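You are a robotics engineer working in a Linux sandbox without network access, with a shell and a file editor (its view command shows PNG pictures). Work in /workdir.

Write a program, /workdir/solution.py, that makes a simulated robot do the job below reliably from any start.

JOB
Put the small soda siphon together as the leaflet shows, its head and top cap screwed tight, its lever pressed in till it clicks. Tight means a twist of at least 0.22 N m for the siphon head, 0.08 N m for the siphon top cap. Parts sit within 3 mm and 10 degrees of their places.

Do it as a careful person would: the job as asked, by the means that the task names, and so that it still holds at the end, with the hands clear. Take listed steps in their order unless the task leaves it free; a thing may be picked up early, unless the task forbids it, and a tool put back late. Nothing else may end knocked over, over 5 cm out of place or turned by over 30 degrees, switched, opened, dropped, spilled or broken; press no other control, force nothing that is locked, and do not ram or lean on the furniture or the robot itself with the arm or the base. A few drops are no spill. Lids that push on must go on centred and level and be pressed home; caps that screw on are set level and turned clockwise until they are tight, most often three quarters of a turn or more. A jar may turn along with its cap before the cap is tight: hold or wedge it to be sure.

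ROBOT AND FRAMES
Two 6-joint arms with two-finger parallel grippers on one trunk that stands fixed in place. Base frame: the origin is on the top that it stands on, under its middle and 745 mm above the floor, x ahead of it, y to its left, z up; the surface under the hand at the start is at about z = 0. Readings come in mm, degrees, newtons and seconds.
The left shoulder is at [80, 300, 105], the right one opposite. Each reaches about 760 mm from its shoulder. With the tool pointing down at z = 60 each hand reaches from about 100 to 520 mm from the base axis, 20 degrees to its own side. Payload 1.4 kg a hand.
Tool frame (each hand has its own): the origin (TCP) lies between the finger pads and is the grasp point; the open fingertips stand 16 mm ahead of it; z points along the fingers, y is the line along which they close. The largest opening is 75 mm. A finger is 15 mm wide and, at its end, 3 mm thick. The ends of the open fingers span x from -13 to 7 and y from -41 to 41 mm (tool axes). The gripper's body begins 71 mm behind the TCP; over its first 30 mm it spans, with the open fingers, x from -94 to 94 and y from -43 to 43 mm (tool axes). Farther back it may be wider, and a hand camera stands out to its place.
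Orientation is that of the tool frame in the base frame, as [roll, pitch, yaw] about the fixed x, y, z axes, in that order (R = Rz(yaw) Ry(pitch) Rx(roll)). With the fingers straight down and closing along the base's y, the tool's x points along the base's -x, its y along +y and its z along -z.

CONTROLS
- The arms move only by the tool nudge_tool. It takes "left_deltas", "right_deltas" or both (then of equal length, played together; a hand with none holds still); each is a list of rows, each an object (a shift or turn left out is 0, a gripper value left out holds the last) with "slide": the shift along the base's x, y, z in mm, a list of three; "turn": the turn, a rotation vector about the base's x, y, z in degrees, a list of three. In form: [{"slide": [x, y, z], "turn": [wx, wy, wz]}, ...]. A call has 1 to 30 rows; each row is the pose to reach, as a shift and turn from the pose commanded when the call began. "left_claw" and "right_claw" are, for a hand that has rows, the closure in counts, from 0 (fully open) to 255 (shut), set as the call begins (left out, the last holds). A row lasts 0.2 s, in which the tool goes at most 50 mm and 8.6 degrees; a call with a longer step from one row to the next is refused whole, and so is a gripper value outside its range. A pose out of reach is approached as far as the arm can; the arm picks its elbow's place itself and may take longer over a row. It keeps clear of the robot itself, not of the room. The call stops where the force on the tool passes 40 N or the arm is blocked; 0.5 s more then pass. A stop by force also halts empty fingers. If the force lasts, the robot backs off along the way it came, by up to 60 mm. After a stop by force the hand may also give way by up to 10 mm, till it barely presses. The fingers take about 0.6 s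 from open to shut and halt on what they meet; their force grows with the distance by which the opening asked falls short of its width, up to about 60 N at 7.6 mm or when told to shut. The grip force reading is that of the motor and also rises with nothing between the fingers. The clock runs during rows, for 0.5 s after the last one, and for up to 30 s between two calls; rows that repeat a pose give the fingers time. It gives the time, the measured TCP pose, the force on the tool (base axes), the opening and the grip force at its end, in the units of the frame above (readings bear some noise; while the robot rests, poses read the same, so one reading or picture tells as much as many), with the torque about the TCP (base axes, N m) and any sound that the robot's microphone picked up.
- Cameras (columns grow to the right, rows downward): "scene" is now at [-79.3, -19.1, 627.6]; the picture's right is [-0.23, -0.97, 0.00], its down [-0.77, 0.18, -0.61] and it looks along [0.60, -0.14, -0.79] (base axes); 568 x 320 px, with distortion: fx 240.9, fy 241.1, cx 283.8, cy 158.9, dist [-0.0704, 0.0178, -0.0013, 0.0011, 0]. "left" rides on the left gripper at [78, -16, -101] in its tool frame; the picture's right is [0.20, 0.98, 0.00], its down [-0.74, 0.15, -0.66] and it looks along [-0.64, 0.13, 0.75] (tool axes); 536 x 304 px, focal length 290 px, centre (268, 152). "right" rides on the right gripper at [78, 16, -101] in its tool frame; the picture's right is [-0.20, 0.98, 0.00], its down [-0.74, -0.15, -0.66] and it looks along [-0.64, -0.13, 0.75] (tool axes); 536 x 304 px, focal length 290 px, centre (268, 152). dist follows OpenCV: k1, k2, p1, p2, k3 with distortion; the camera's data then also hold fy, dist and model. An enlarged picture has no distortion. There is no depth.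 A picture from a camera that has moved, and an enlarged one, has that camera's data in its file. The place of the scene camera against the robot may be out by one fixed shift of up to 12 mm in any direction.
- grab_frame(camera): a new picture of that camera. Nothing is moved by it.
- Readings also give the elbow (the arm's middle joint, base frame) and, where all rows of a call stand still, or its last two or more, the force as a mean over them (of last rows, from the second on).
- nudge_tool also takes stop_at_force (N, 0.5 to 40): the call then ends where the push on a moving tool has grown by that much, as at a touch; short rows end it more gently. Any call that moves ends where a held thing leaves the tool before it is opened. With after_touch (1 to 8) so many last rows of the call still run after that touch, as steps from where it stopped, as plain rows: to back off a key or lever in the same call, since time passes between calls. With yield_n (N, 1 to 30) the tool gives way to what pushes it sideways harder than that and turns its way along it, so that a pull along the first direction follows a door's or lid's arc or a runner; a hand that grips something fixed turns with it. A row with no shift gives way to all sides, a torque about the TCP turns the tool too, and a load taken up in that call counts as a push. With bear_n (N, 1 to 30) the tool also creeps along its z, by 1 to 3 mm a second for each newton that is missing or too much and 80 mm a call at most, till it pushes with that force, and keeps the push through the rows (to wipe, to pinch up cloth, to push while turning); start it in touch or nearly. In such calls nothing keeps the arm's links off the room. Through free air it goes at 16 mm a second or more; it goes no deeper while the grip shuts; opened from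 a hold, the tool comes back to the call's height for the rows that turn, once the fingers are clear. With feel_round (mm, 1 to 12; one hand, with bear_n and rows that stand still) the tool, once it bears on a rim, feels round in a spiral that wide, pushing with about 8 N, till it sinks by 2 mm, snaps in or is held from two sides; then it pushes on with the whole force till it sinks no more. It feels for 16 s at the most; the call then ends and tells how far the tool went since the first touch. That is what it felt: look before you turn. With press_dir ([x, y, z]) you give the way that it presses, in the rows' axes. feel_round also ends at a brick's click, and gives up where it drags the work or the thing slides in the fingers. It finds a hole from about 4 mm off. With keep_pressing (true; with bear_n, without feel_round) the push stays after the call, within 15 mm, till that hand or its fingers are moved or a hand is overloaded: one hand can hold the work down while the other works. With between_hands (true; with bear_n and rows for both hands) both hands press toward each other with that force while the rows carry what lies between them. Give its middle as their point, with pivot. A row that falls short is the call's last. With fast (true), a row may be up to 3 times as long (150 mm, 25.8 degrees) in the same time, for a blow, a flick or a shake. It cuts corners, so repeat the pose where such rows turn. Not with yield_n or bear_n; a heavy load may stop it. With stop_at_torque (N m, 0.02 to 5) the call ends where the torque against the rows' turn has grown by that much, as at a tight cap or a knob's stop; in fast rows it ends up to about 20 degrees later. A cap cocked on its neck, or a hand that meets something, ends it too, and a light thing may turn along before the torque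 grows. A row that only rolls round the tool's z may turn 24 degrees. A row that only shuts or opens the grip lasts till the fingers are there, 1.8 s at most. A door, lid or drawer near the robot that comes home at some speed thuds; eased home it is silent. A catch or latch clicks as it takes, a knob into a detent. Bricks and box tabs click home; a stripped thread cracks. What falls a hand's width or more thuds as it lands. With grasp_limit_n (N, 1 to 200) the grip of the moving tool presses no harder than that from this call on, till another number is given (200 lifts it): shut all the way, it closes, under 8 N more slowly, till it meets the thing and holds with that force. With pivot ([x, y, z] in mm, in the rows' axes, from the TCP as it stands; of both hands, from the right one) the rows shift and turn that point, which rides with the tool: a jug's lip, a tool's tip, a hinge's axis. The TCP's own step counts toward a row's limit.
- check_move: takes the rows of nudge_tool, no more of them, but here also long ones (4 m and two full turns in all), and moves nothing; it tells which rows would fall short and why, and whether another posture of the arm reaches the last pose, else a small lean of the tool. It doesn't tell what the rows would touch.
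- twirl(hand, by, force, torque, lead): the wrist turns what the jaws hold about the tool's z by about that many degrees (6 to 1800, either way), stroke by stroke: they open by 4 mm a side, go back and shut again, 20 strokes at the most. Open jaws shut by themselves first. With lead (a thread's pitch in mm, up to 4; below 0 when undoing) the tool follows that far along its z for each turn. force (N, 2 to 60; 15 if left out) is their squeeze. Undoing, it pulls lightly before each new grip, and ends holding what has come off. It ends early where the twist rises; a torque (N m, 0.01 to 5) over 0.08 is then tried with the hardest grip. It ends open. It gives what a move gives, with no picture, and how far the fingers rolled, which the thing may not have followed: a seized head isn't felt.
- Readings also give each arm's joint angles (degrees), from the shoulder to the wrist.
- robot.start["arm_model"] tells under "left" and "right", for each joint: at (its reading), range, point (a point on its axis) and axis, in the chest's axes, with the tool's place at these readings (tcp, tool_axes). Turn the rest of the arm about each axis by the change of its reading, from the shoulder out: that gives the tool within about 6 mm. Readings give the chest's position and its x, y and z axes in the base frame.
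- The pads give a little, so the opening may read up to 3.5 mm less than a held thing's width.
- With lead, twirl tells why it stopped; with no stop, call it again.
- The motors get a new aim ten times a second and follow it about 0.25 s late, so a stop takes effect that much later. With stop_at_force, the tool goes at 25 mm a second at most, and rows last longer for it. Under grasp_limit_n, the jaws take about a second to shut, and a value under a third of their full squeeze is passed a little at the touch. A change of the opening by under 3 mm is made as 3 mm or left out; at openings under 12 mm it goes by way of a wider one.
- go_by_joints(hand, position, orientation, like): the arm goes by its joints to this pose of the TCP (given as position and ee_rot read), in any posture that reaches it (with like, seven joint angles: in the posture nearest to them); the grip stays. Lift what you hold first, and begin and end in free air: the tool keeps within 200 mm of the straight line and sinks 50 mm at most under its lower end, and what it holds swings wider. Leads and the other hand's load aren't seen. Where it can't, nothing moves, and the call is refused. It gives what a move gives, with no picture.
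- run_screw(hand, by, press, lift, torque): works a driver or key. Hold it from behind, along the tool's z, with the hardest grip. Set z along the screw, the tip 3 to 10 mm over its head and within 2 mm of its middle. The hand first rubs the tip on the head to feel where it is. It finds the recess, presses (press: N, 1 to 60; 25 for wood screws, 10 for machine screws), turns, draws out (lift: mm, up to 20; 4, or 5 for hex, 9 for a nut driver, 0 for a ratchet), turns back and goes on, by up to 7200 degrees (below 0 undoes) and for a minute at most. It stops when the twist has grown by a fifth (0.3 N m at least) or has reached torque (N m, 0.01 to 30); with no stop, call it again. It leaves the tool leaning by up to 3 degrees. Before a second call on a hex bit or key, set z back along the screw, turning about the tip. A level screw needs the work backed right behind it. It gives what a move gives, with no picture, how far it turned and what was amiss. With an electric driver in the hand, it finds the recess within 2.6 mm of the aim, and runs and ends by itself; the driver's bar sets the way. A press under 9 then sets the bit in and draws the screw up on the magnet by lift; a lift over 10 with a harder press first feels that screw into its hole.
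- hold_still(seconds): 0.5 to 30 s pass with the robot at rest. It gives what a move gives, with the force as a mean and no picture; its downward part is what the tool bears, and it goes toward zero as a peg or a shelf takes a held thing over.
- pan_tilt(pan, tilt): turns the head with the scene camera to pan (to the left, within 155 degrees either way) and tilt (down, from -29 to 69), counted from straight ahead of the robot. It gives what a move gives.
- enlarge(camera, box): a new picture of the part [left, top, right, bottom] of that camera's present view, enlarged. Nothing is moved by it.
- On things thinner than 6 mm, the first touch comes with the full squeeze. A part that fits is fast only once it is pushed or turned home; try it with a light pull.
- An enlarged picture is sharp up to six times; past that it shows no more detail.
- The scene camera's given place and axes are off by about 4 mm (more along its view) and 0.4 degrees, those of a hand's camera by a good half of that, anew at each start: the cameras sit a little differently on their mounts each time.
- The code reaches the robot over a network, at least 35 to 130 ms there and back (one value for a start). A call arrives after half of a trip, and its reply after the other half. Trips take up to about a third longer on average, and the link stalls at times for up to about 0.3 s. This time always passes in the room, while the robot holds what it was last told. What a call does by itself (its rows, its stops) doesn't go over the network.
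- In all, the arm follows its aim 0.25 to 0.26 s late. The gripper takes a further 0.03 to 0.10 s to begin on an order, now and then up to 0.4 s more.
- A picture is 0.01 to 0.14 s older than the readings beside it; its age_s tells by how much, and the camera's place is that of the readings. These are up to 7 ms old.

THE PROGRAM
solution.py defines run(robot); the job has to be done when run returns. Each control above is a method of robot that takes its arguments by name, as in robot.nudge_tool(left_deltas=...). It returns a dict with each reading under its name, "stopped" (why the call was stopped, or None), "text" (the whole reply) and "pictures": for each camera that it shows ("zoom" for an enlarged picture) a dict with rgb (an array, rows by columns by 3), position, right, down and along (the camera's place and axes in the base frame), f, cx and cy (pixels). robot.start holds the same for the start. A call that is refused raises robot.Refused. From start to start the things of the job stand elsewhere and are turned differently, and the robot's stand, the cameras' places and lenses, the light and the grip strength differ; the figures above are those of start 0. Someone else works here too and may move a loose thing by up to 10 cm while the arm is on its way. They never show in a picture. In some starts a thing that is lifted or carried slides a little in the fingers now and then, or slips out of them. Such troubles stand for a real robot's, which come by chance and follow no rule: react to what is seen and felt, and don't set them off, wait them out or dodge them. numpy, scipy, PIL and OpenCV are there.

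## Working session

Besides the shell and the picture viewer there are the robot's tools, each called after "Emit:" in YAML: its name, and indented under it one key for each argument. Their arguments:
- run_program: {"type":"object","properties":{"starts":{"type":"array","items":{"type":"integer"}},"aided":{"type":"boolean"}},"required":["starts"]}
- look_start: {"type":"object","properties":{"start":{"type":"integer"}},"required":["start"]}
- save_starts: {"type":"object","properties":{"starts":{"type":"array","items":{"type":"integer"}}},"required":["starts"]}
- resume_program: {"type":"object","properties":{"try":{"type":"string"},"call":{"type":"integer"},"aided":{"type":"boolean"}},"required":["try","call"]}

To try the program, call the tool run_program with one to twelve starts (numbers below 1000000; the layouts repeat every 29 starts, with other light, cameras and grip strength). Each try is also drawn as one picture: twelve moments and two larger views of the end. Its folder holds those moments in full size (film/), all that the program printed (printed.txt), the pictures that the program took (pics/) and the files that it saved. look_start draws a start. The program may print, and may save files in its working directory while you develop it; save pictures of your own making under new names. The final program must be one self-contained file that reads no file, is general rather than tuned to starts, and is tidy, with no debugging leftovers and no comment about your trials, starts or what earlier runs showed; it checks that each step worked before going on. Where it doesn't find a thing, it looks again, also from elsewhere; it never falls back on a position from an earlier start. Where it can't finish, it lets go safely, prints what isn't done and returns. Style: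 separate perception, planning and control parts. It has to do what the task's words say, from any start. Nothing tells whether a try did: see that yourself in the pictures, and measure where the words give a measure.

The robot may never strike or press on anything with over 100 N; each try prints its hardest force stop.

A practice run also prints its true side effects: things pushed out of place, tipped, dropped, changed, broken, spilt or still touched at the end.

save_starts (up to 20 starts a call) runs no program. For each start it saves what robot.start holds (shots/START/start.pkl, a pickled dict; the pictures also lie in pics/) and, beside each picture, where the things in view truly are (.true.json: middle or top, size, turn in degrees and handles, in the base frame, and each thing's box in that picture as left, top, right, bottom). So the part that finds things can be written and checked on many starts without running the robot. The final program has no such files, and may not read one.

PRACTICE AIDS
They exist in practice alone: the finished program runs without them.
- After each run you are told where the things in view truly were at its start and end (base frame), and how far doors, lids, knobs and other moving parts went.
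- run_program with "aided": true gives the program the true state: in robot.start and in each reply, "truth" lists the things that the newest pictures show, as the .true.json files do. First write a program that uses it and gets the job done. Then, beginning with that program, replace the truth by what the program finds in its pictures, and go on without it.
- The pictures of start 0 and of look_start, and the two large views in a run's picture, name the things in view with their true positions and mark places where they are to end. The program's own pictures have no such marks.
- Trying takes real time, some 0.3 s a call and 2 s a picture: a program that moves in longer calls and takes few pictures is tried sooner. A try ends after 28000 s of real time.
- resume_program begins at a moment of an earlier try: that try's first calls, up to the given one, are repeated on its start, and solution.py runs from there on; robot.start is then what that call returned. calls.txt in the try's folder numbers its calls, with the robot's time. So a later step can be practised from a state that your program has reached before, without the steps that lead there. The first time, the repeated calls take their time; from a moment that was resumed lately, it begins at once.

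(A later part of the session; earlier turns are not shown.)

```bash
cd /workdir && cat src/m_moves.py && cat src/k_hand.py
```

```text
# =====================================================================================
# Control: moving through the room, picking up and putting down
# =====================================================================================

class Mover:
    """The two arms at work among the things. Each of its moves leaves the hands in free air, also where it fails."""

    def __init__(self, robot):
        self.link = Link(robot)
        self.world = World()
        self.calibration = Calibration()
        self.hands = {side: Hand(self.link, self.calibration.models[side]) for side in SIDES}
        self.eyes = Eyes(self.link, self.hands, self.calibration, self.world)
        self.planner = Planner(self.world, self.hands)
        self.tried, self.held_at = [], None

    def partner(self, hand):
        return self.hands[other(hand.side)]

    @staticmethod
    def rise(hand, height=285.0):
        """Straight up from whatever is between the fingers, leaning no more than the wrist needs."""
        start, lean, poses = hand.pose, 0.0, []
        axis = direction(heading(start[:3, 3] - ARM_BASE[hand.side]) - 90)
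        for z in np.arange(start[2, 3] + 5, height, 5.0):
            while True:
                T = pose((*start[:2, 3], z), rot(axis * lean) @ start[:3, :3])
                if joint_margin(hand.model.joints_for(T)) > 3 or lean > 60:
                    break
                lean += 0.5
            poses.append(T)
        if poses:
            hand.require(hand.sweep(poses, speed=25.0))

    def drive(self, hand, goal):
        """Take an arm to a posture on a free path, if there is one. Tells whether there was."""
        space = self.planner.space(hand, busy=self.partner(hand).arm_balls())
        for margin in (22.0, 9.0) if space.gaps(goal)[0, -2] > -3 else ():
            path = plan_path(space, hand.joints, goal, margin)
            if path is not None:
                hand.travel(path)
                return True
        return False

    def go(self, hand, goal):
        """Take an arm to a posture. An idle partner makes way."""
        partner, there = self.partner(hand), hand.arm_balls(goal)
        crowded = (Balls(partner.arm_balls()).distance(there[:, :3]) - there[:, 3]).min() < 55
        if crowded and partner.idle or not self.drive(hand, goal):
            if partner.idle:
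                self.rest(partner, there)
            if not self.drive(hand, goal):
                raise Trouble(f'there is no free path for the {hand.side} arm')

    def rest(self, hand, shun=None):
        goal = self.planner.rests(hand, shun)
        if np.abs(goal - hand.joints).max() > 4 and not self.drive(hand, goal):
            raise Trouble(f'the {hand.side} arm cannot get out of the way')

    def confirm(self, hand, thing, reach=None):
        if not self.eyes.sight(hand, thing, reach):
            thing.suspect = True
            raise Trouble(f'the {thing.name} is not where it was')

    def round_siphon(self, height):
        """The cameras that may show the siphon at a height: first all as they stand, then each hand's from lookouts."""
        yield SIDES + ('scene',)
        point, blind = self.planner.site + EZ * height, None
        for hand in list(self.hands.values()) * 2:
            busy = self.partner(hand).arm_balls()
            for lookout in self.planner.lookouts(hand, point, (25, 35, 45), (190, 220), 12, busy, blind)[:1] if hand.idle else ():
                hand.open()
                self.go(hand, lookout.plan)
                blind = heading(point - self.eyes.camera(hand.side).eye)
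                yield (hand.side,)

    def find_seated(self, thing, guess):
        """The pose of a part that should sit on the siphon, seen from as many lookouts as it takes; or None."""
        poses = (self.eyes.seated(thing, cameras[:2], guess) for cameras in self.round_siphon(max(guess[2, 3], 170) - 5))
        return next((T for T in poses if T is not None), None)

    def find_slot(self):
        """The heading of the slot for the lever. If that is in doubt, it is seen from as many lookouts as it takes."""
        if not self.world.bottle.oriented:
            for hand in self.hands.values():
                if hand.load is not None:
                    self.rest(hand)
            if not any(map(self.eyes.find_spout, self.round_siphon(205))):
                self.world.bottle.suspect = True
                raise Trouble('the spout cannot be seen')
        return slot_heading(self.world)

    def look_down_on(self, thing, hands):
        """Bring the camera of a free hand over a thing, where its known height tells how far away it is. Gives the hand, or None."""
        point = apply(thing.T, thing.shape.middle)
        lookouts = [option for hand in hands if hand.load is None for option in self.planner.lookouts(hand, point, (0, 12, 24, 33), (210, 260), 25)]
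        for _, hand, joints in best_first(lookouts)[:1]:
            hand.open()
            self.go(hand, joints)
            if thing.name == 'tube' and self.world.things['stand'].T is not None:
                self.eyes.glance(hand, self.world.things['stand'])
            return hand
        return None

    def wariness(self, hand, T):
        """How much less a tool pose is worth because the hand has been near it before in this step of the job."""
        return 7 * sum(hand is earlier and np.all(np.less(gap(T, there), (40, 25))) for earlier, there in self.tried)

    def approach(self, thing, choose, visits):
        """Bring a hand before the best of some grasps, and choose anew by what it sees from there. Gives the hand and the grasp."""
        def standoff(option):
            return backed(thing.T @ option.plan.tool, option.plan.part.standoff)

        hand = self.look_down_on(thing, [option.hand for option in choose()[:1]])
        if hand is not None:
            self.confirm(hand, thing)
        for _ in range(4):
            options = best_first(option._replace(merit=option.merit - self.wariness(option.hand, standoff(option))) for option in choose())
            if not options:
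                break
            for option in options if visits else ():
                if option.hand is hand and option.merit > options[0].merit - 6 and np.all(np.less(gap(hand.pose, standoff(option)), (28, 20))):
                    return hand, option.plan
            merit, hand, grasp = options[0]
            print('approach', thing.name, hand.side, len(options), f'merit {merit:.0f} lean {grasp.lean}', hand.model.joints_for(thing.T @ grasp.tool))
            visits.append((hand, standoff(options[0])))
            hand.open(grasp.part.opening)
            self.go(hand, hand.joints_for(standoff(options[0])))
            self.confirm(hand, thing)
            reach = Balls(moved_balls(thing.T @ grasp.tool, hand.balls()))
            for neighbour in self.world.loose():
                balls = self.world.balls_of(neighbour)
                if 2 < neighbour.doubt and (reach.distance(balls[:, :3]) - balls[:, 3]).min() < neighbour.doubt + 2:
                    self.eyes.glance(hand, neighbour)
        thing.suspect = thing.dim
        raise Trouble(f'there is no way to grip the {thing.name}')

    def pick(self, thing, choose):
        """Pick a thing up from the table by one of the grasps that choose offers. Gives the hand and the grasp."""
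        visits = []
        try:
            hand, grasp = self.approach(thing, choose, visits)
        finally:
            self.tried += visits
        part = grasp.part
        hand.open(part.opening)
        try:
            hand.line(backed(thing.T @ grasp.tool, part.standoff - 26))
            self.confirm(hand, thing, 5)
            hand.reach(thing.T @ grasp.tool, part.depth, across=0.7, rise=0.7, speed=8)
            state(hand, 'at grasp')
            self.grip(hand, thing, part)
        except Trouble:
            thing.suspect, thing.landmark = True, None
            hand.open(part.opening)
            hand.line(backed(hand.pose, part.standoff))
            raise
        hand.line(shifted(hand.pose, EZ * part.lift), speed=8)
        state(hand, 'lifted')
        self.check_load(hand)
        return hand, grasp

    @staticmethod
    def grip(hand, thing, part):
        in_hand = inv(hand.pose) @ thing.T
        if part.name == 'seal':
            hand.pinch(part.width - 3.5)
            in_hand = in_hand @ pose(rotation=rot_z(heading(in_hand[1, :3]) - 90))
            thing.shape = Squashed(thing.body.shape, (hand.opening + 1.8) / part.width)
        elif not part.width - 5 < hand.close(part.squeeze) < part.width + 3:
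            state(hand, 'bad grip')
            raise Trouble(f'the grip on the {thing.name} failed')
        thing.in_hand = shifted(in_hand, -EY * apply(in_hand, part.grip)[1])
        thing.T = thing.landmark = thing.scene_ray = None
        hand.load, hand.width = thing, hand.opening
        hand.exert(part.weight, apply(thing.in_hand, thing.body.centre))

    def check_load(self, hand):
        """See how a hand holds its load now. If that is gone, the hand opens."""
        thing = hand.load
        held = hand.opening > hand.width - min(4.0, hand.width / 2)
        seen = held and (self.eyes.inspect(hand) or self.eyes.inspect(hand, 14.0))
        if not held or not seen and thing.name == 'seal':
            hand.open(thing.part.opening)
            thing.lose()
            raise Trouble(f'the {thing.name} has left the hand')
        return seen

    def put_down(self, hand, part, T):
        """Stand the load at a pose on the table, from a little above it."""
        thing = hand.load
        self.check_load(hand)
        hand.reach(shifted(T, 5 * EZ) @ inv(thing.in_hand), across=2.0, speed=8)
        hand.line(shifted(T, -2.5 * EZ) @ inv(thing.in_hand), speed=5, keep_lag=True)
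        state(hand, 'put down')
        hand.relax()
        thing.place(settled(thing.body, hand.pose @ thing.in_hand), 4.0)
        thing.shape = thing.body.shape
        hand.open(part.opening)
        hand.line(backed(hand.pose, part.standoff))
        self.confirm(hand, thing)

    def carry_bottle(self, site):
        hand, grasp = self.pick(self.world.bottle, lambda: self.planner.carries(site))
        if self.partner(hand).idle:
            self.rest(self.partner(hand), hand.arm_balls(np.array([hand.joints_for(T @ grasp.tool) for T in grasp.sequel])))
        route = [T @ inv(hand.load.in_hand) for T in grasp.sequel]
        hand.line(route[0])
        hand.require(hand.sweep([blend(a, b, t) for a, b in zip(route, route[1:]) for t in (0.25, 0.5, 0.75, 1)], speed=20, turn=5))
        self.put_down(hand, grasp.part, pose(site, rot_z(heading(grasp.sequel[-1][:3, 0]))))

    def reset(self, thing):
        """Lay a thing down elsewhere, turned so that it can be picked for fitting."""
        hand, grasp = self.pick(thing, lambda: self.planner.resettings(thing))
        self.go(hand, hand.joints_for(shifted(grasp.sequel @ grasp.tool, EZ * grasp.part.lift)))
        self.put_down(hand, grasp.part, grasp.sequel)

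    def lay_down(self, hand):
        """Get rid of a hand's load, gently."""
        part = hand.load.part
        for _, _, T in self.planner.riddances(hand)[:3]:
            if self.drive(hand, hand.joints_for(shifted(T, EZ * part.lift) @ inv(hand.load.in_hand))):
                return self.put_down(hand, part, T)
        raise Trouble(f'there is no place to lay the {part.name} down')

    @contextlib.contextmanager
    def holding(self, hand, hold):
        """Hold the bottle by its body meanwhile."""
        bottle, hold = self.world.bottle, shifted(hold, -self.planner.site)
        hand.open()
        self.go(hand, hand.joints_for(backed(shifted(hold, self.planner.site), 60)))
        self.confirm(hand, bottle)
        try:
            hand.line(backed(shifted(hold, self.planner.site), 45))
            hand.reach(shifted(hold, self.planner.site), speed=8)
            if abs(hand.close(40) - bottle.part.width + 1) > 5:
                raise Trouble('the grip on the bottle failed')
            hand.relax()
            state(hand, 'holding')
            bottle.landmark = None
            self.take_hold(hand)
            try:
                yield
            finally:
                hand.relax()
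                self.follow_hold(hand)
        finally:
            bottle.landmark, bottle.doubt = None, 4.0
            hand.open()
            hand.line(backed(hand.pose, 60))

    def take_hold(self, hand):
        """Take down which point of a hand that holds the bottle is on the bottle's axis."""
        self.held_at = apply(inv(hand.pose), self.planner.site + EZ * hand.pose[2, 3])

    def follow_hold(self, hand):
        """A holding arm gives way. Take down where it has the bottle now."""
        self.world.bottle.T = pose(apply(hand.pose, self.held_at) * (1, 1, 0), self.world.bottle.T[:3, :3])


# =====================================================================================
# Control: the link to the robot and the two hands
# =====================================================================================

class Trouble(Exception):
    """A step has gone wrong. It can be tried again after a new look."""


class Link:
    """The robot's tools, and the newest readings that they gave."""

    def __init__(self, robot):
        self.robot, self.heard = robot, []
        self.note(robot.start)

    def note(self, reply):
        self.readings = reply
        self.poses = {side: read_pose(side, reply) for side in SIDES}

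    def call(self, tool, **arguments):
        try:
            reply = getattr(self.robot, tool)(**arguments)
        except self.robot.Refused as refusal:
            raise Trouble(f'{tool} was refused: {refusal}') from None
        if 'clock' in reply:
            self.note(reply)
            reply['stopped'] = reply['stopped'] or next((line for line in reply['text'].splitlines() if 'out of reach' in line), None)
        if reply.get('heard'):
            self.heard.append(reply['heard'])
        return reply


def eased(costs):
    """Indices into a path, whose steps cost so many rows each, for rows that start and end gently."""
    total = np.cumsum(np.r_[0.0, costs])
    count = 1
    while True:
        k = np.arange(count) + 0.75
        rates = np.minimum(1.0, np.minimum(k, k[::-1]) / 2.0)
        if rates.sum() >= total[-1]:
            return np.interp(np.cumsum(rates) / rates.sum() * total[-1], total + 1e-9 * np.arange(len(total)), np.arange(len(total)))
        count += 1


class Hand:
    """An arm with its gripper. Poses are true ones, as far as the calibration knows; the aim is the joints' command."""

    PLAY = 0.11

    def __init__(self, link, model):
        self.link, self.model, self.side = link, model, model.side
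        self.aim = self.read
        self.play = 0.0
        self.claw = 0
        self.load, self.width = None, 0.0
        self.push, self.push_point, self.twist = np.zeros(3), np.zeros(3), 0.0

    @property
    def read(self):
        return inverse(self.side, self.link.poses[self.side])

    @property
    def joints(self):
        return self.read + (self.play, 0, 0, 0, 0, 0)

    @property
    def pose(self):
        return self.model.true_pose(self.joints)

    @property
    def opening(self):
        return self.link.readings[self.side + '_grip_width']

    @property
    def idle(self):
        return self.load is None and self.claw < 255

    @property
    def force(self):
        return np.array(self.link.readings[self.side + '_contact_force'], float)

    @property
    def torque(self):
        return np.array(self.link.readings[self.side + '_wrist_torque'], float)

    @property
    def lag(self):
        """How far the TCP is from where its aim should hold it: large where something is in the way."""
        return self.link.poses[self.side][:3, 3] - forward(self.side, self.aim - self.lead(self.read))[:3, 3]

    @property
    def strain(self):
        """How far the joints trail their aim, beyond what the hand's push accounts for."""
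        return self.aim - self.joints - self.lead(self.joints)

    def lead(self, joints):
        """How far the aim must be ahead of the soft joints for the hand's push and its twist about the upright."""
        if not self.push.any() and not self.twist:
            return np.zeros(6)
        return levers(self.side, joints, self.push_point) @ np.r_[self.push, 0, 0, self.twist] / JOINT_SPRING

    def exert(self, up=0.0, point=(0, 0, 0), twist=0.0):
        """From the next move on, push upward with so many newtons at a point of the tool's frame, and twist."""
        self.push, self.push_point, self.twist = up * EZ, np.array(point, float), twist

    def effort(self, point=(0, 0, 0), twisting=False):
        """The force with which a point of the tool's frame pushes on the room, and the twist, by the strain of the joints."""
        A = levers(self.side, self.read, point)[:, [0, 1, 2, 5] if twisting else [0, 1, 2]]
        strain = (self.aim - self.read) * JOINT_SPRING
        return np.linalg.lstsq(A / JOINT_FRICTION[:, None], strain / JOINT_FRICTION, rcond=None)[0]

    def balls(self, bare=False):
        """The balls of the hand and, unless it is taken bare, of its load."""
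        own = hand_balls(self.side, self.opening)
        return own if bare or self.load is None else np.vstack([own, moved_balls(self.load.in_hand, self.load.body.balls)])

    def arm_balls(self, joints=None, bare=False):
        """The balls of the whole arm as it stands, or in some postures."""
        centres, radii = arm_balls(self.model, self.joints if joints is None else joints, self.balls(bare))
        return np.c_[centres.reshape(-1, 3), np.tile(radii, len(centres))]

    def joints_for(self, T):
        joints = self.model.joints_for(T)
        if joint_margin(joints) < -1:
            raise Trouble(f'the {self.side} hand cannot reach its goal')
        return joints

    def send(self, aims, **options):
        """One call, with a row for each aim. Gives the reply."""
        start, before = forward(self.side, self.aim), self.read[0]
        rows = [{'slide': (T[:3, 3] - start[:3, 3]).tolist(), 'turn': rotvec(T[:3, :3] @ start[:3, :3].T).tolist()}
                for T in (forward(self.side, aim) for aim in aims)]
        reply = self.link.call('nudge_tool', **{self.side + '_deltas': rows}, **options)
        for swing in np.diff([before] + [aim[0] + before - self.aim[0] for aim in aims[:-1]] + [self.read[0]]):
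            self.play = float(np.clip(self.play - swing, -self.PLAY, self.PLAY))
        self.aim = self.read if reply['stopped'] or 'bear_n' in options else aims[-1]
        return reply

    def follow(self, path, speed=36.0, turn=7.5, **options):
        """Run through a dense path of aims at so many millimetres and degrees a row. Gives why it stopped, or None."""
        path = np.array(path)
        poses = [forward(self.side, aim) for aim in path]
        costs = np.array([max(np.divide(gap(a, b), (speed, turn))) for a, b in zip(poses, poses[1:])])
        costs = np.maximum(costs, np.abs(np.diff(path, axis=0)).max(1) / 10.0)
        calls = math.ceil(costs.sum() / 24 + 1e-6)
        ends = np.minimum(np.searchsorted(np.cumsum(costs), costs.sum() * np.arange(1, calls + 1) / calls) + 1, len(costs))
        for first, last in zip(np.r_[0, ends[:-1]], ends):
            at = first + eased(costs[first:last])
            stopped = self.send(np.stack([np.interp(at, np.arange(len(path)), q) for q in path.T], 1), **options)['stopped']
            if stopped:
                return stopped
        return None

    def require(self, stopped):
        if stopped:
            raise Trouble(f'the {self.side} hand was stopped: {stopped}')

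    def travel(self, corners, speed=36.0):
        """Follow a planned path through free air."""
        path = np.vstack([between_joints(a, b, 8.0)[1:] for a, b in zip(corners, corners[1:])])
        self.require(self.follow([self.aim] + [joints + self.lead(joints) for joints in path], speed))
        if norm(self.lag) > 9:
            self.send([self.aim])
        if norm(self.lag) > 9:
            self.aim = self.read
            raise Trouble(f'the {self.side} hand fell short of its goal')

    def sweep(self, poses, keep_lag=False, **options):
        """Go through closely spaced poses. The joints' present lag is kept, or fades out."""
        lag = self.strain
        fade = np.ones(len(poses)) if keep_lag else np.linspace(1, 0, len(poses) + 1)[1:]
        path = [self.joints_for(T) for T in poses]
        return self.follow([self.aim] + [q + self.lead(q) + lag * share for q, share in zip(path, fade)], **options)

    def line(self, goal, speed=12.0, keep_lag=False):
        start = self.pose
        count = 1 + int(max(np.divide(gap(start, goal), (5.0, 2.0))))
        self.require(self.sweep([blend(start, goal, (k + 1) / count) for k in range(count)], keep_lag, speed=speed, turn=5.0))

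    def miss(self, goal, point=(0, 0, 0)):
        """From a point of the tool's frame to where it would be with the hand at the goal."""
        return apply(goal, point) - apply(self.pose, point)

    def reach(self, goal, point=(0, 0, 0), across=0.6, rise=1.0, speed=12.0):
        """Go to a pose in a straight line, and creep till a point of the tool's frame is that near to its place.
        The joints stick and slip, so their lag is averaged over the tries, and the later tries ask for less."""
        if max(np.divide(gap(self.pose, goal), (4.0, 2.0))) > 1:
            self.line(goal, speed)
        joints, trim = self.joints_for(goal), 0.0
        for attempt in range(18):
            miss = self.miss(goal, point)
            if max(norm(miss[:2]) / across, abs(miss[2]) / rise, gap(self.pose, goal)[1] / 0.9) < max(1.0, attempt / 8):
                return
            if norm(self.lag) > 7:
                self.line(self.pose)
                break
            trim = (trim + self.strain) / 2
            self.require(self.send([joints + self.lead(joints) + trim + 0.3 * (joints - self.joints)])['stopped'])
        if norm(self.miss(goal, point)) > 4:
            raise Trouble(f'the {self.side} hand is held back')

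    def set_claw(self, counts, **options):
        self.claw = counts
        return self.send([self.aim], **{self.side + '_claw': counts}, **options)

    def relax(self, keep_weight=False):
        """Stop pushing, and stay."""
        if not (keep_weight and self.load):
            self.exert()
        self.line(self.pose, 8.0)

    def open(self, width=75.0):
        self.load = None
        self.exert()
        counts = round(255 * (1 - width / 75.0))
        if counts != self.claw:
            self.set_claw(counts, grasp_limit_n=200)

    def pinch(self, width):
        """Bring the fingers to an opening, as for a soft thing that any set force would crush."""
        self.open(width)
        self.send([self.aim])

    def close(self, force):
        """Shut the fingers with that force, and wait till they rest. Gives the opening."""
        self.set_claw(255, grasp_limit_n=force)
        for _ in range(4):
            before = self.opening
            self.send([self.aim])
            if abs(self.opening - before) < 0.5:
                break
        return self.opening
```

```bash
cd /workdir && cat src/n_siphon.py && cat src/f_scene.py
```

```text
# =====================================================================================
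# Control: putting a part into the siphon, and screwing it down
# =====================================================================================

class Mating:
    """A held part on its way into the siphon. Heights are those of its foot; the bias is how far it hangs from where it is reckoned."""

    def __init__(self, mover, hand, spin):
        self.mover, self.eyes, self.bottle = mover, mover.eyes, mover.world.bottle
        self.hand, self.watcher, self.thing, self.part = hand, mover.partner(hand), hand.load, hand.load.part
        self.spin = spin
        self.top = self.part.gates[0] + 14
        self.cameras = (hand.side, self.watcher.side, 'scene')[self.part.name == 'tube':]
        self.bias, self.offset, self.height, self.lag = np.zeros(3), np.zeros(3), self.top, np.zeros(6)

    def pose_at(self, height):
        return pose(self.bottle.T[:3, 3] + height * EZ, rot_z(self.spin))

    def tool(self, height):
        return shifted(self.pose_at(height), self.offset - self.bias) @ inv(self.thing.in_hand)

    @property
    def held(self):
        return shifted(self.hand.pose @ self.thing.in_hand, self.bias)

    @property
    def foot(self):
        return self.held[:3, 3] - self.bottle.T[:3, 3]

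    @property
    def mouth(self):
        return self.pose_at(self.part.gates[0])[:3, 3]

    def present(self):
        """Bring the part over the siphon, and the other hand's camera to where it sees both from the side."""
        mover, eyes, hand = self.mover, self.eyes, self.hand
        mover.go(hand, hand.joints_for(self.tool(self.top)))
        mover.check_load(hand)
        cameras = [name for name in self.cameras if name != self.watcher.side and eyes.commands(name, self.mouth)]
        seen = hand.side in cameras and eyes.sight(hand, self.bottle)
        if not (self.post_watcher(*cameras[:1]) and eyes.sight(self.watcher, self.bottle) or seen):
            self.bottle.suspect = True
            raise Trouble('the bottle is not where it was')

    def post_watcher(self, camera=None):
        """Take the other hand to a lookout across the view of a camera. Tells whether there is one."""
        watcher, blind = self.watcher, camera and heading(self.mouth - self.eyes.camera(camera).eye)
        for lookout in self.mover.planner.posts(self.hand, self.part, self.tool(self.part.release), blind)[:3]:
            watcher.open()
            if self.mover.drive(watcher, lookout.plan):
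                return True
        return False

    def views(self, gate, reach):
        """Views of the part over a gate. If the cameras as they stand are not enough, the watcher goes round."""
        for name in self.cameras:
            yield self.eyes.over_siphon(name, self.thing, self.held, gate, reach)
        if self.post_watcher(self.watcher.side):
            yield self.eyes.over_siphon(self.watcher.side, self.thing, self.held, gate, reach)

    def measure(self, gate, reach):
        """See from two sides how the part truly hangs over a gate. Tells whether that worked."""
        T = self.eyes.compare(self.thing, self.views(gate, reach), self.held, gate, reach)
        if T is None:
            return False
        held = self.hand.pose @ self.thing.in_hand
        turn = align(held[:3, 2], T[:3, 2]) if self.thing.body.round else T[:3, :3] @ held[:3, :3].T
        held = turned(held, turn, apply(held, self.part.grip))
        self.thing.in_hand, self.bias = inv(self.hand.pose) @ held, T[:3, 3] - held[:3, 3]
        print('  foot', self.foot, 'bias', self.bias)
        return True

    def sink(self, height, speed=6.0):
        """Straight down or up, allowing for the lag of the joints."""
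        hand = self.hand
        path = [hand.joints_for(self.tool(z)) for z in np.linspace(self.height, height, 2 + int(abs(height - self.height) / 4))]
        self.height = height
        hand.require(hand.follow([hand.aim] + [q + hand.lead(q) + self.lag for q in path[1:]], speed))

    def hover(self, height, across):
        """Come down to a height in free air, again and again till the joints' lag in sinking is learnt."""
        for attempt in range(8):
            self.sink(height + 8)
            self.sink(height)
            miss = self.foot - self.offset - height * EZ
            settled = norm(miss[:2]) < across * max(1.0, attempt / 4) and abs(miss[2]) < 1.8
            self.lag += (0.25 if settled else 0.6) * np.clip(self.hand.joints_for(self.tool(height)) - self.hand.joints, -1.0, 1.0)
            if settled:
                break
        print('  hover', attempt, self.foot)

    def descend(self, height):
        """Sink till the foot is at a height, pushing no more than gently. Tells whether it got there."""
        self.sink(height, 6.0 if self.height - height < 40 else 10.0)
        if self.foot[2] > height + 1.0:
            self.sink(height - min(self.foot[2] - height, 3.0))
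        state(self.hand, f'descend {height} foot {self.foot}')
        return self.foot[2] < height + 2.0

    def insert(self):
        """Take the part down through its gates, to where it is let go."""
        gates = self.part.gates
        try:
            self.hover(gates[0] + 7, 3.0)
            if not (self.measure(gates[0], 4.0) or self.measure(gates[0], 10.0)):
                raise Trouble(f'the {self.part.name} cannot be seen over the siphon')
            for gate, below in zip(gates, [gate + 4 for gate in gates[1:]] + [self.part.release]):
                self.pass_gate(gate, below)
            if self.part.name == 'lever':
                self.press_home()
        except Trouble:
            self.bottle.oriented = False
            self.hand.exert(self.part.weight, apply(self.thing.in_hand, self.thing.body.centre))
            self.height = self.foot[2]
            self.sink(self.top)
            raise

    def pass_gate(self, gate, below):
        """Line the part up over a gate and peck till it is through. Later rounds try a little to each side."""
        for attempt in range(6):
            self.offset = np.zeros(3)
            for _ in range(3):
                self.hover(gate + 3, 1.2)
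                before = self.bias
                if not self.measure(gate, 3.0) or norm((self.bias - before)[:2]) < 1.2:
                    break
            self.offset = 0.8 * (attempt > 1) * direction(90 * attempt)
            for _ in range(3):
                self.hover(gate + 3, 0.6)
                if self.descend(max(gate - 5, below)) and (below >= gate - 5 or self.descend(below)):
                    return
                self.bottle.landmark = None
        raise Trouble(f'the {self.part.name} does not go in')

    def press_home(self):
        """Push ever harder till there is a click."""
        link = self.mover.link
        link.heard = []
        for force in range(6, 32, 3):
            self.hand.exert(-force, self.part.depth)
            self.sink(self.part.seat)
            state(self.hand, f'press {force} foot {self.foot}')
            if link.heard:
                break
        self.hand.exert()
        self.sink(self.part.seat)
        if not link.heard:
            raise Trouble(f'the {self.part.name} does not click')

    def let_go(self):
        """Open the hand and draw it back."""
        hand = self.hand
        T = pose(self.mover.planner.site + EZ * (self.part.release if self.part.pitch else self.part.seat), rot_z(heading(self.held[:3, 0])))
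        hand.relax()
        hand.open(self.part.opening)
        self.thing.shape, self.bottle.landmark = self.thing.body.shape, None
        self.mover.world.fit(self.thing, T)
        hand.line(backed(hand.pose, 35))


class Turning:
    """A hand that turns a part on the siphon clockwise, in strokes from a first heading to a last one.
    With a holder on the bottle that screws the part down; without one, the whole siphon turns."""

    def __init__(self, mover, hand, part, first, last, holder=None):
        self.mover, self.world, self.hand, self.part, self.holder = mover, mover.world, hand, part, holder
        self.first, self.last, self.yaw = first, last, last

    @property
    def height(self):
        return self.world.fitted[self.part.name][2, 3]

    @property
    def twist(self):
        """The twist between the two hands: the mean of three rough readings."""
        return (self.hand.torque[2] - self.hand.effort(twisting=True)[3] - self.holder.torque[2]) / 3

    def tool(self, yaw):
        return self.mover.planner.turning_pose(self.part, self.height, yaw)

    def __enter__(self):
        hand, partner = self.hand, self.mover.partner(self.hand)
        hand.open(self.part.opening)
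        if partner.idle:
            self.mover.rest(partner, hand.arm_balls(np.array([hand.joints_for(self.tool(yaw)) for yaw in np.linspace(self.first, self.last, 5)])))
        self.mover.go(hand, hand.joints_for(backed(self.tool(self.last), 35)))
        self.mover.confirm(hand, self.world.bottle)
        if self.holder:
            self.mover.take_hold(self.holder)
        hand.line(self.tool(self.last))
        return self

    def __exit__(self, *_):
        self.hand.relax()
        self.hand.open(self.part.opening)
        self.hand.line(backed(self.hand.pose, 35))

    def wind_back(self):
        hand = self.hand
        hand.require(hand.sweep([self.tool(yaw) for yaw in np.linspace(self.yaw, self.first, 2 + int((self.first - self.yaw) / 3))]))
        self.yaw = self.first

    def stroke(self, span):
        """Grip, turn bit by bit and let go. Tells whether the part was so firm that the fingers slid on it."""
        hand, part, bottle = self.hand, self.part, self.world.bottle
        hand.reach(self.tool(self.first), part.depth, across=1.0, rise=1.5)
        if abs(hand.close(part.squeeze) - part.width + 1.5) > 2.7:
            raise Trouble(f'the grip on the {part.name} failed')
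        start, centre, firm = hand.pose, apply(hand.pose, part.depth), False
        drop = min(part.pitch / 360, max(0.0, self.height - part.seat) / span) if self.holder else 0.0
        bottle.landmark, bottle.oriented = None, bottle.oriented and part.name != 'head'
        hand.exert(-1.5, part.depth)
        twists = []
        for turns in np.array_split(np.linspace(0, span, 2 + int(span / 2))[1:], math.ceil(span / 37) if self.holder else 1):
            hand.require(hand.sweep([shifted(turned(start, rot_z(-turn), centre), -EZ * drop * turn) for turn in turns], turn=5.0))
            firm = self.holder is not None and self.twist > part.firm
            if self.holder: twists.append((self.twist, hand.torque[2], -hand.effort(twisting=True)[3], -self.holder.torque[2]))
            if firm:
                break
        turn = -rotvec(hand.pose[:3, :3] @ start[:3, :3].T)[2]
        print(f'stroke {part.name} h {self.height:.1f} turn {turn:.0f}', np.array(twists).ravel(), f'w {hand.opening}', bottle.T[:2, 3])
        hand.relax()
        hand.open(part.opening)
        self.yaw = self.first - turn
        self.world.fitted[part.name] = shifted(self.world.fitted[part.name], -EZ * drop * turn)
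        if part.name == 'head' and not firm:
            bottle.T = bottle.T @ pose(rotation=rot_z(-turn))
        if self.holder:
            self.mover.follow_hold(self.holder)
        return firm

    def tighten(self):
        """Screw on till the fingers have slid in three strokes running. Tells whether it came to that."""
        span, firm = self.first - self.last, 0
        for _ in range(5 + math.ceil(360 / span * (1.2 + (self.height - self.part.seat) / self.part.pitch))):
            self.wind_back()
            firm = firm + 1 if self.stroke(span) else 0
            if firm == 3:
                return True
        return False


# =====================================================================================
# Perception: what is known of the table and the things on it
# =====================================================================================

def disc(radius):
    return cv2.getStructuringElement(cv2.MORPH_ELLIPSE, (2 * radius + 1, 2 * radius + 1))


class Ground:
    """A map of the table. What is neither bare top nor beyond an open edge counts as clutter of some height."""

    CELL, CORNER, SIZE = 5.0, np.array([-300.0, -900.0]), (290, 370)
    CLUTTER_HEIGHT = 300.0

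    def __init__(self):
        cells = np.stack(np.meshgrid(*map(np.arange, self.SIZE), indexing='ij'), -1)
        self.points = np.dstack([self.CORNER + self.CELL * cells, np.zeros(self.SIZE)])
        self.ahead = (np.abs(self.points[..., 0] - 270) < 130) & (np.abs(self.points[..., 1]) < 200)
        self.bare = np.zeros(self.SIZE, bool)
        self.top, self.inset, self.room, self.walls = None, None, None, []

    def lookup(self, grid, points):
        cells = np.moveaxis((np.asarray(points)[..., :2] - self.CORNER) / self.CELL, -1, 0)
        return ndimage.map_coordinates(grid, cells.reshape(2, -1), order=1, mode='nearest').reshape(cells.shape[1:])

    def distance(self, p):
        return np.maximum(self.lookup(self.room, p), p[..., 2] - self.CLUTTER_HEIGHT)

    def _signed(self, mask):
        return self.CELL * (ndimage.distance_transform_edt(mask) - ndimage.distance_transform_edt(~mask))

    def learn(self, view):
        """Add the bare top that a wide view shows, and find the table's edges."""
        seen = view.holds(view.project(self.points))
        warmth = view.sample(view.tints(0.8), self.points)[..., 0]
        warm = seen & (warmth > np.median(warmth[seen & self.ahead]) - 0.12)
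        labels, _ = ndimage.label(cv2.morphologyEx(warm.astype(np.uint8), cv2.MORPH_OPEN, disc(3)))
        self.bare |= labels == 1 + np.argmax(np.bincount(labels[self.ahead], minlength=2)[1:])
        closed = cv2.morphologyEx(self.bare.astype(np.uint8), cv2.MORPH_CLOSE, disc(10))
        self.top = self.bare | (cv2.erode(closed, disc(5)) > 0)
        self.inset = self._signed(np.pad(self.top[1:-1, 1:-1], 1))
        free = self.top | (self.points[..., 0] < 40)
        for base in ARM_BASE.values():
            free |= np.linalg.norm(self.points[..., :2] - base[:2], axis=2) < 120
        self.walls = []
        for plane, shade in self._edges(np.where(seen, view.sample(view.tone(0.8), self.points)[..., 0], np.nan)):
            if shade < -0.22:
                self.walls.append(plane)
            else:
                free |= self.points @ plane[:3] + plane[3] < 25
        self.room = self._signed(free)

    def _edges(self, brightness):
        """The table's long straight edges as planes that face inward, each with the shade beyond it, which shows a wall."""
        hull = cv2.approxPolyDP(cv2.convexHull(np.argwhere(self.bare).astype(np.int32)), 2.5, True)[:, 0]
        corners = np.c_[self.CORNER + self.CELL * hull, np.zeros(len(hull))]
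        for a, b in zip(corners, np.roll(corners, 1, 0)):
            inward = unit(cross(EZ, b - a))
            inward *= np.sign(inward @ (corners.mean(0) - a))
            points = a + _spaced(norm(b - a), 10)[:, None] * (b - a)
            points = points[self.lookup(self.bare.astype(float), points + 20 * inward) > 0.5]
            shade = self.lookup(brightness, points - 15 * inward) - self.lookup(brightness, points - 70 * inward)
            if np.isfinite(shade).sum() >= 28:
                yield np.append(inward, -inward @ a), np.nanmedian(shade)


class Thing:
    """A thing as last seen: its pose T on the table, or in_hand in the tool's frame, and how far off that may be.
    It is dim while a find awaits a close look, suspect if it may be gone, and tumbled if it may lie any way up."""

    def __init__(self, body):
        self.body, self.name, self.shape, self.part = body, body.name, body.shape, PARTS.get(body.name)
        self.T = self.in_hand = self.landmark = self.scene_ray = None
        self.doubt, self.decoys = 0.0, []
        self.dim = self.suspect = self.tumbled = self.oriented = False

    @property
    def standing(self):
        return self.T[2, 2] > 0.98

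    @property
    def centre(self):
        return apply(self.T, self.body.centre)

    def place(self, T, doubt):
        self.T, self.doubt, self.scene_ray, self.suspect = T, doubt, None, False

    def lose(self):
        if self.dim and self.T is not None:
            self.decoys.append(self.centre)
        self.T = self.landmark = self.scene_ray = None
        self.shape, self.suspect, self.oriented, self.tumbled = self.body.shape, False, False, True


def settled(body, T):
    """T laid on the table in the nearest of the body's resting poses."""
    if body.round:
        rest = min(body.rests, key=lambda rest: abs(rest[2, 2] - T[2, 2]))
        up = rest[2, :3] if abs(rest[2, 2]) > 0.99 else rot_z(heading(T[2, :3]) - heading(rest[2, :3])) @ rest[2, :3]
    else:
        rest = max(body.rests, key=lambda rest: rest[2, :3] @ T[2, :3])
        up = rest[2, :3]
    centre = apply(T, body.centre)
    return shifted(turned(T, align(T[:3, :3] @ up, EZ), centre), EZ * (apply(rest, body.centre) - centre)[2])


class World:
    """The table, the things, and the parts that have been fitted, each with its pose on the bottle."""

    def __init__(self):
        self.ground = Ground()
        self.things = {name: Thing(body) for name, body in BODIES.items()}
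        self.bottle = self.things['bottle']
        self.fitted = {}

    def loose(self):
        return [thing for thing in self.things.values() if thing.T is not None and thing.name not in self.fitted]

    def supposing(self, name, T):
        """A copy to plan in, with one thing elsewhere."""
        twin = copy.copy(self)
        twin.things = {key: copy.copy(thing) for key, thing in self.things.items()}
        twin.bottle = twin.things['bottle']
        twin.things[name].place(T, 2.0)
        return twin

    def fit(self, thing, T):
        """Take down that a part sits on the siphon at about a pose. The bottle's own x follows the spout."""
        if thing.name == 'head':
            self.bottle.T = pose(self.bottle.T[:3, 3], rot_z(heading(T[:3, 0])))
        thing.T = thing.landmark = thing.scene_ray = None
        spin = 180 if thing.name == 'lever' else heading(T[:3, 0]) - heading(self.bottle.T[:3, 0])
        self.fitted[thing.name] = pose((0, 0, max(T[2, 3], thing.part.seat)), rot_z(spin))

    def unfit(self, thing):
        del self.fitted[thing.name]
        thing.lose()

    def members(self):
        return {'bottle': np.eye(4), **self.fitted}

    def siphon_shape(self, without=None):
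        """The siphon as it looks now, with only those edges whose places are certain."""
        hidden = [without] + [name for cover, names in COVERED.items() if cover in self.fitted for name in names]
        shown = {name: T for name, T in self.members().items() if name not in hidden}
        covers = [(SHAPES[hull], shown.pop(name)) for name, hull in WITH_PLAY.items() if name in shown]
        members = [(SHAPES['hub' if name == 'head' and not self.bottle.oriented else name], T) for name, T in shown.items()]
        top = max(T[2, 3] + BODIES[name].balls[:, 2].max() for name, T in shown.items() if name != 'plunger')
        return Group(members, covers, (0, 0, top - 3))

    def own_balls(self, thing):
        """The balls that cover a thing, in its own frame. The bottle has those of its parts, too."""
        if thing is self.bottle:
            return np.vstack([moved_balls(T, BODIES[name].balls) for name, T in self.members().items()])
        return thing.body.balls

    def balls_of(self, thing):
        return moved_balls(thing.T, self.own_balls(thing))
```

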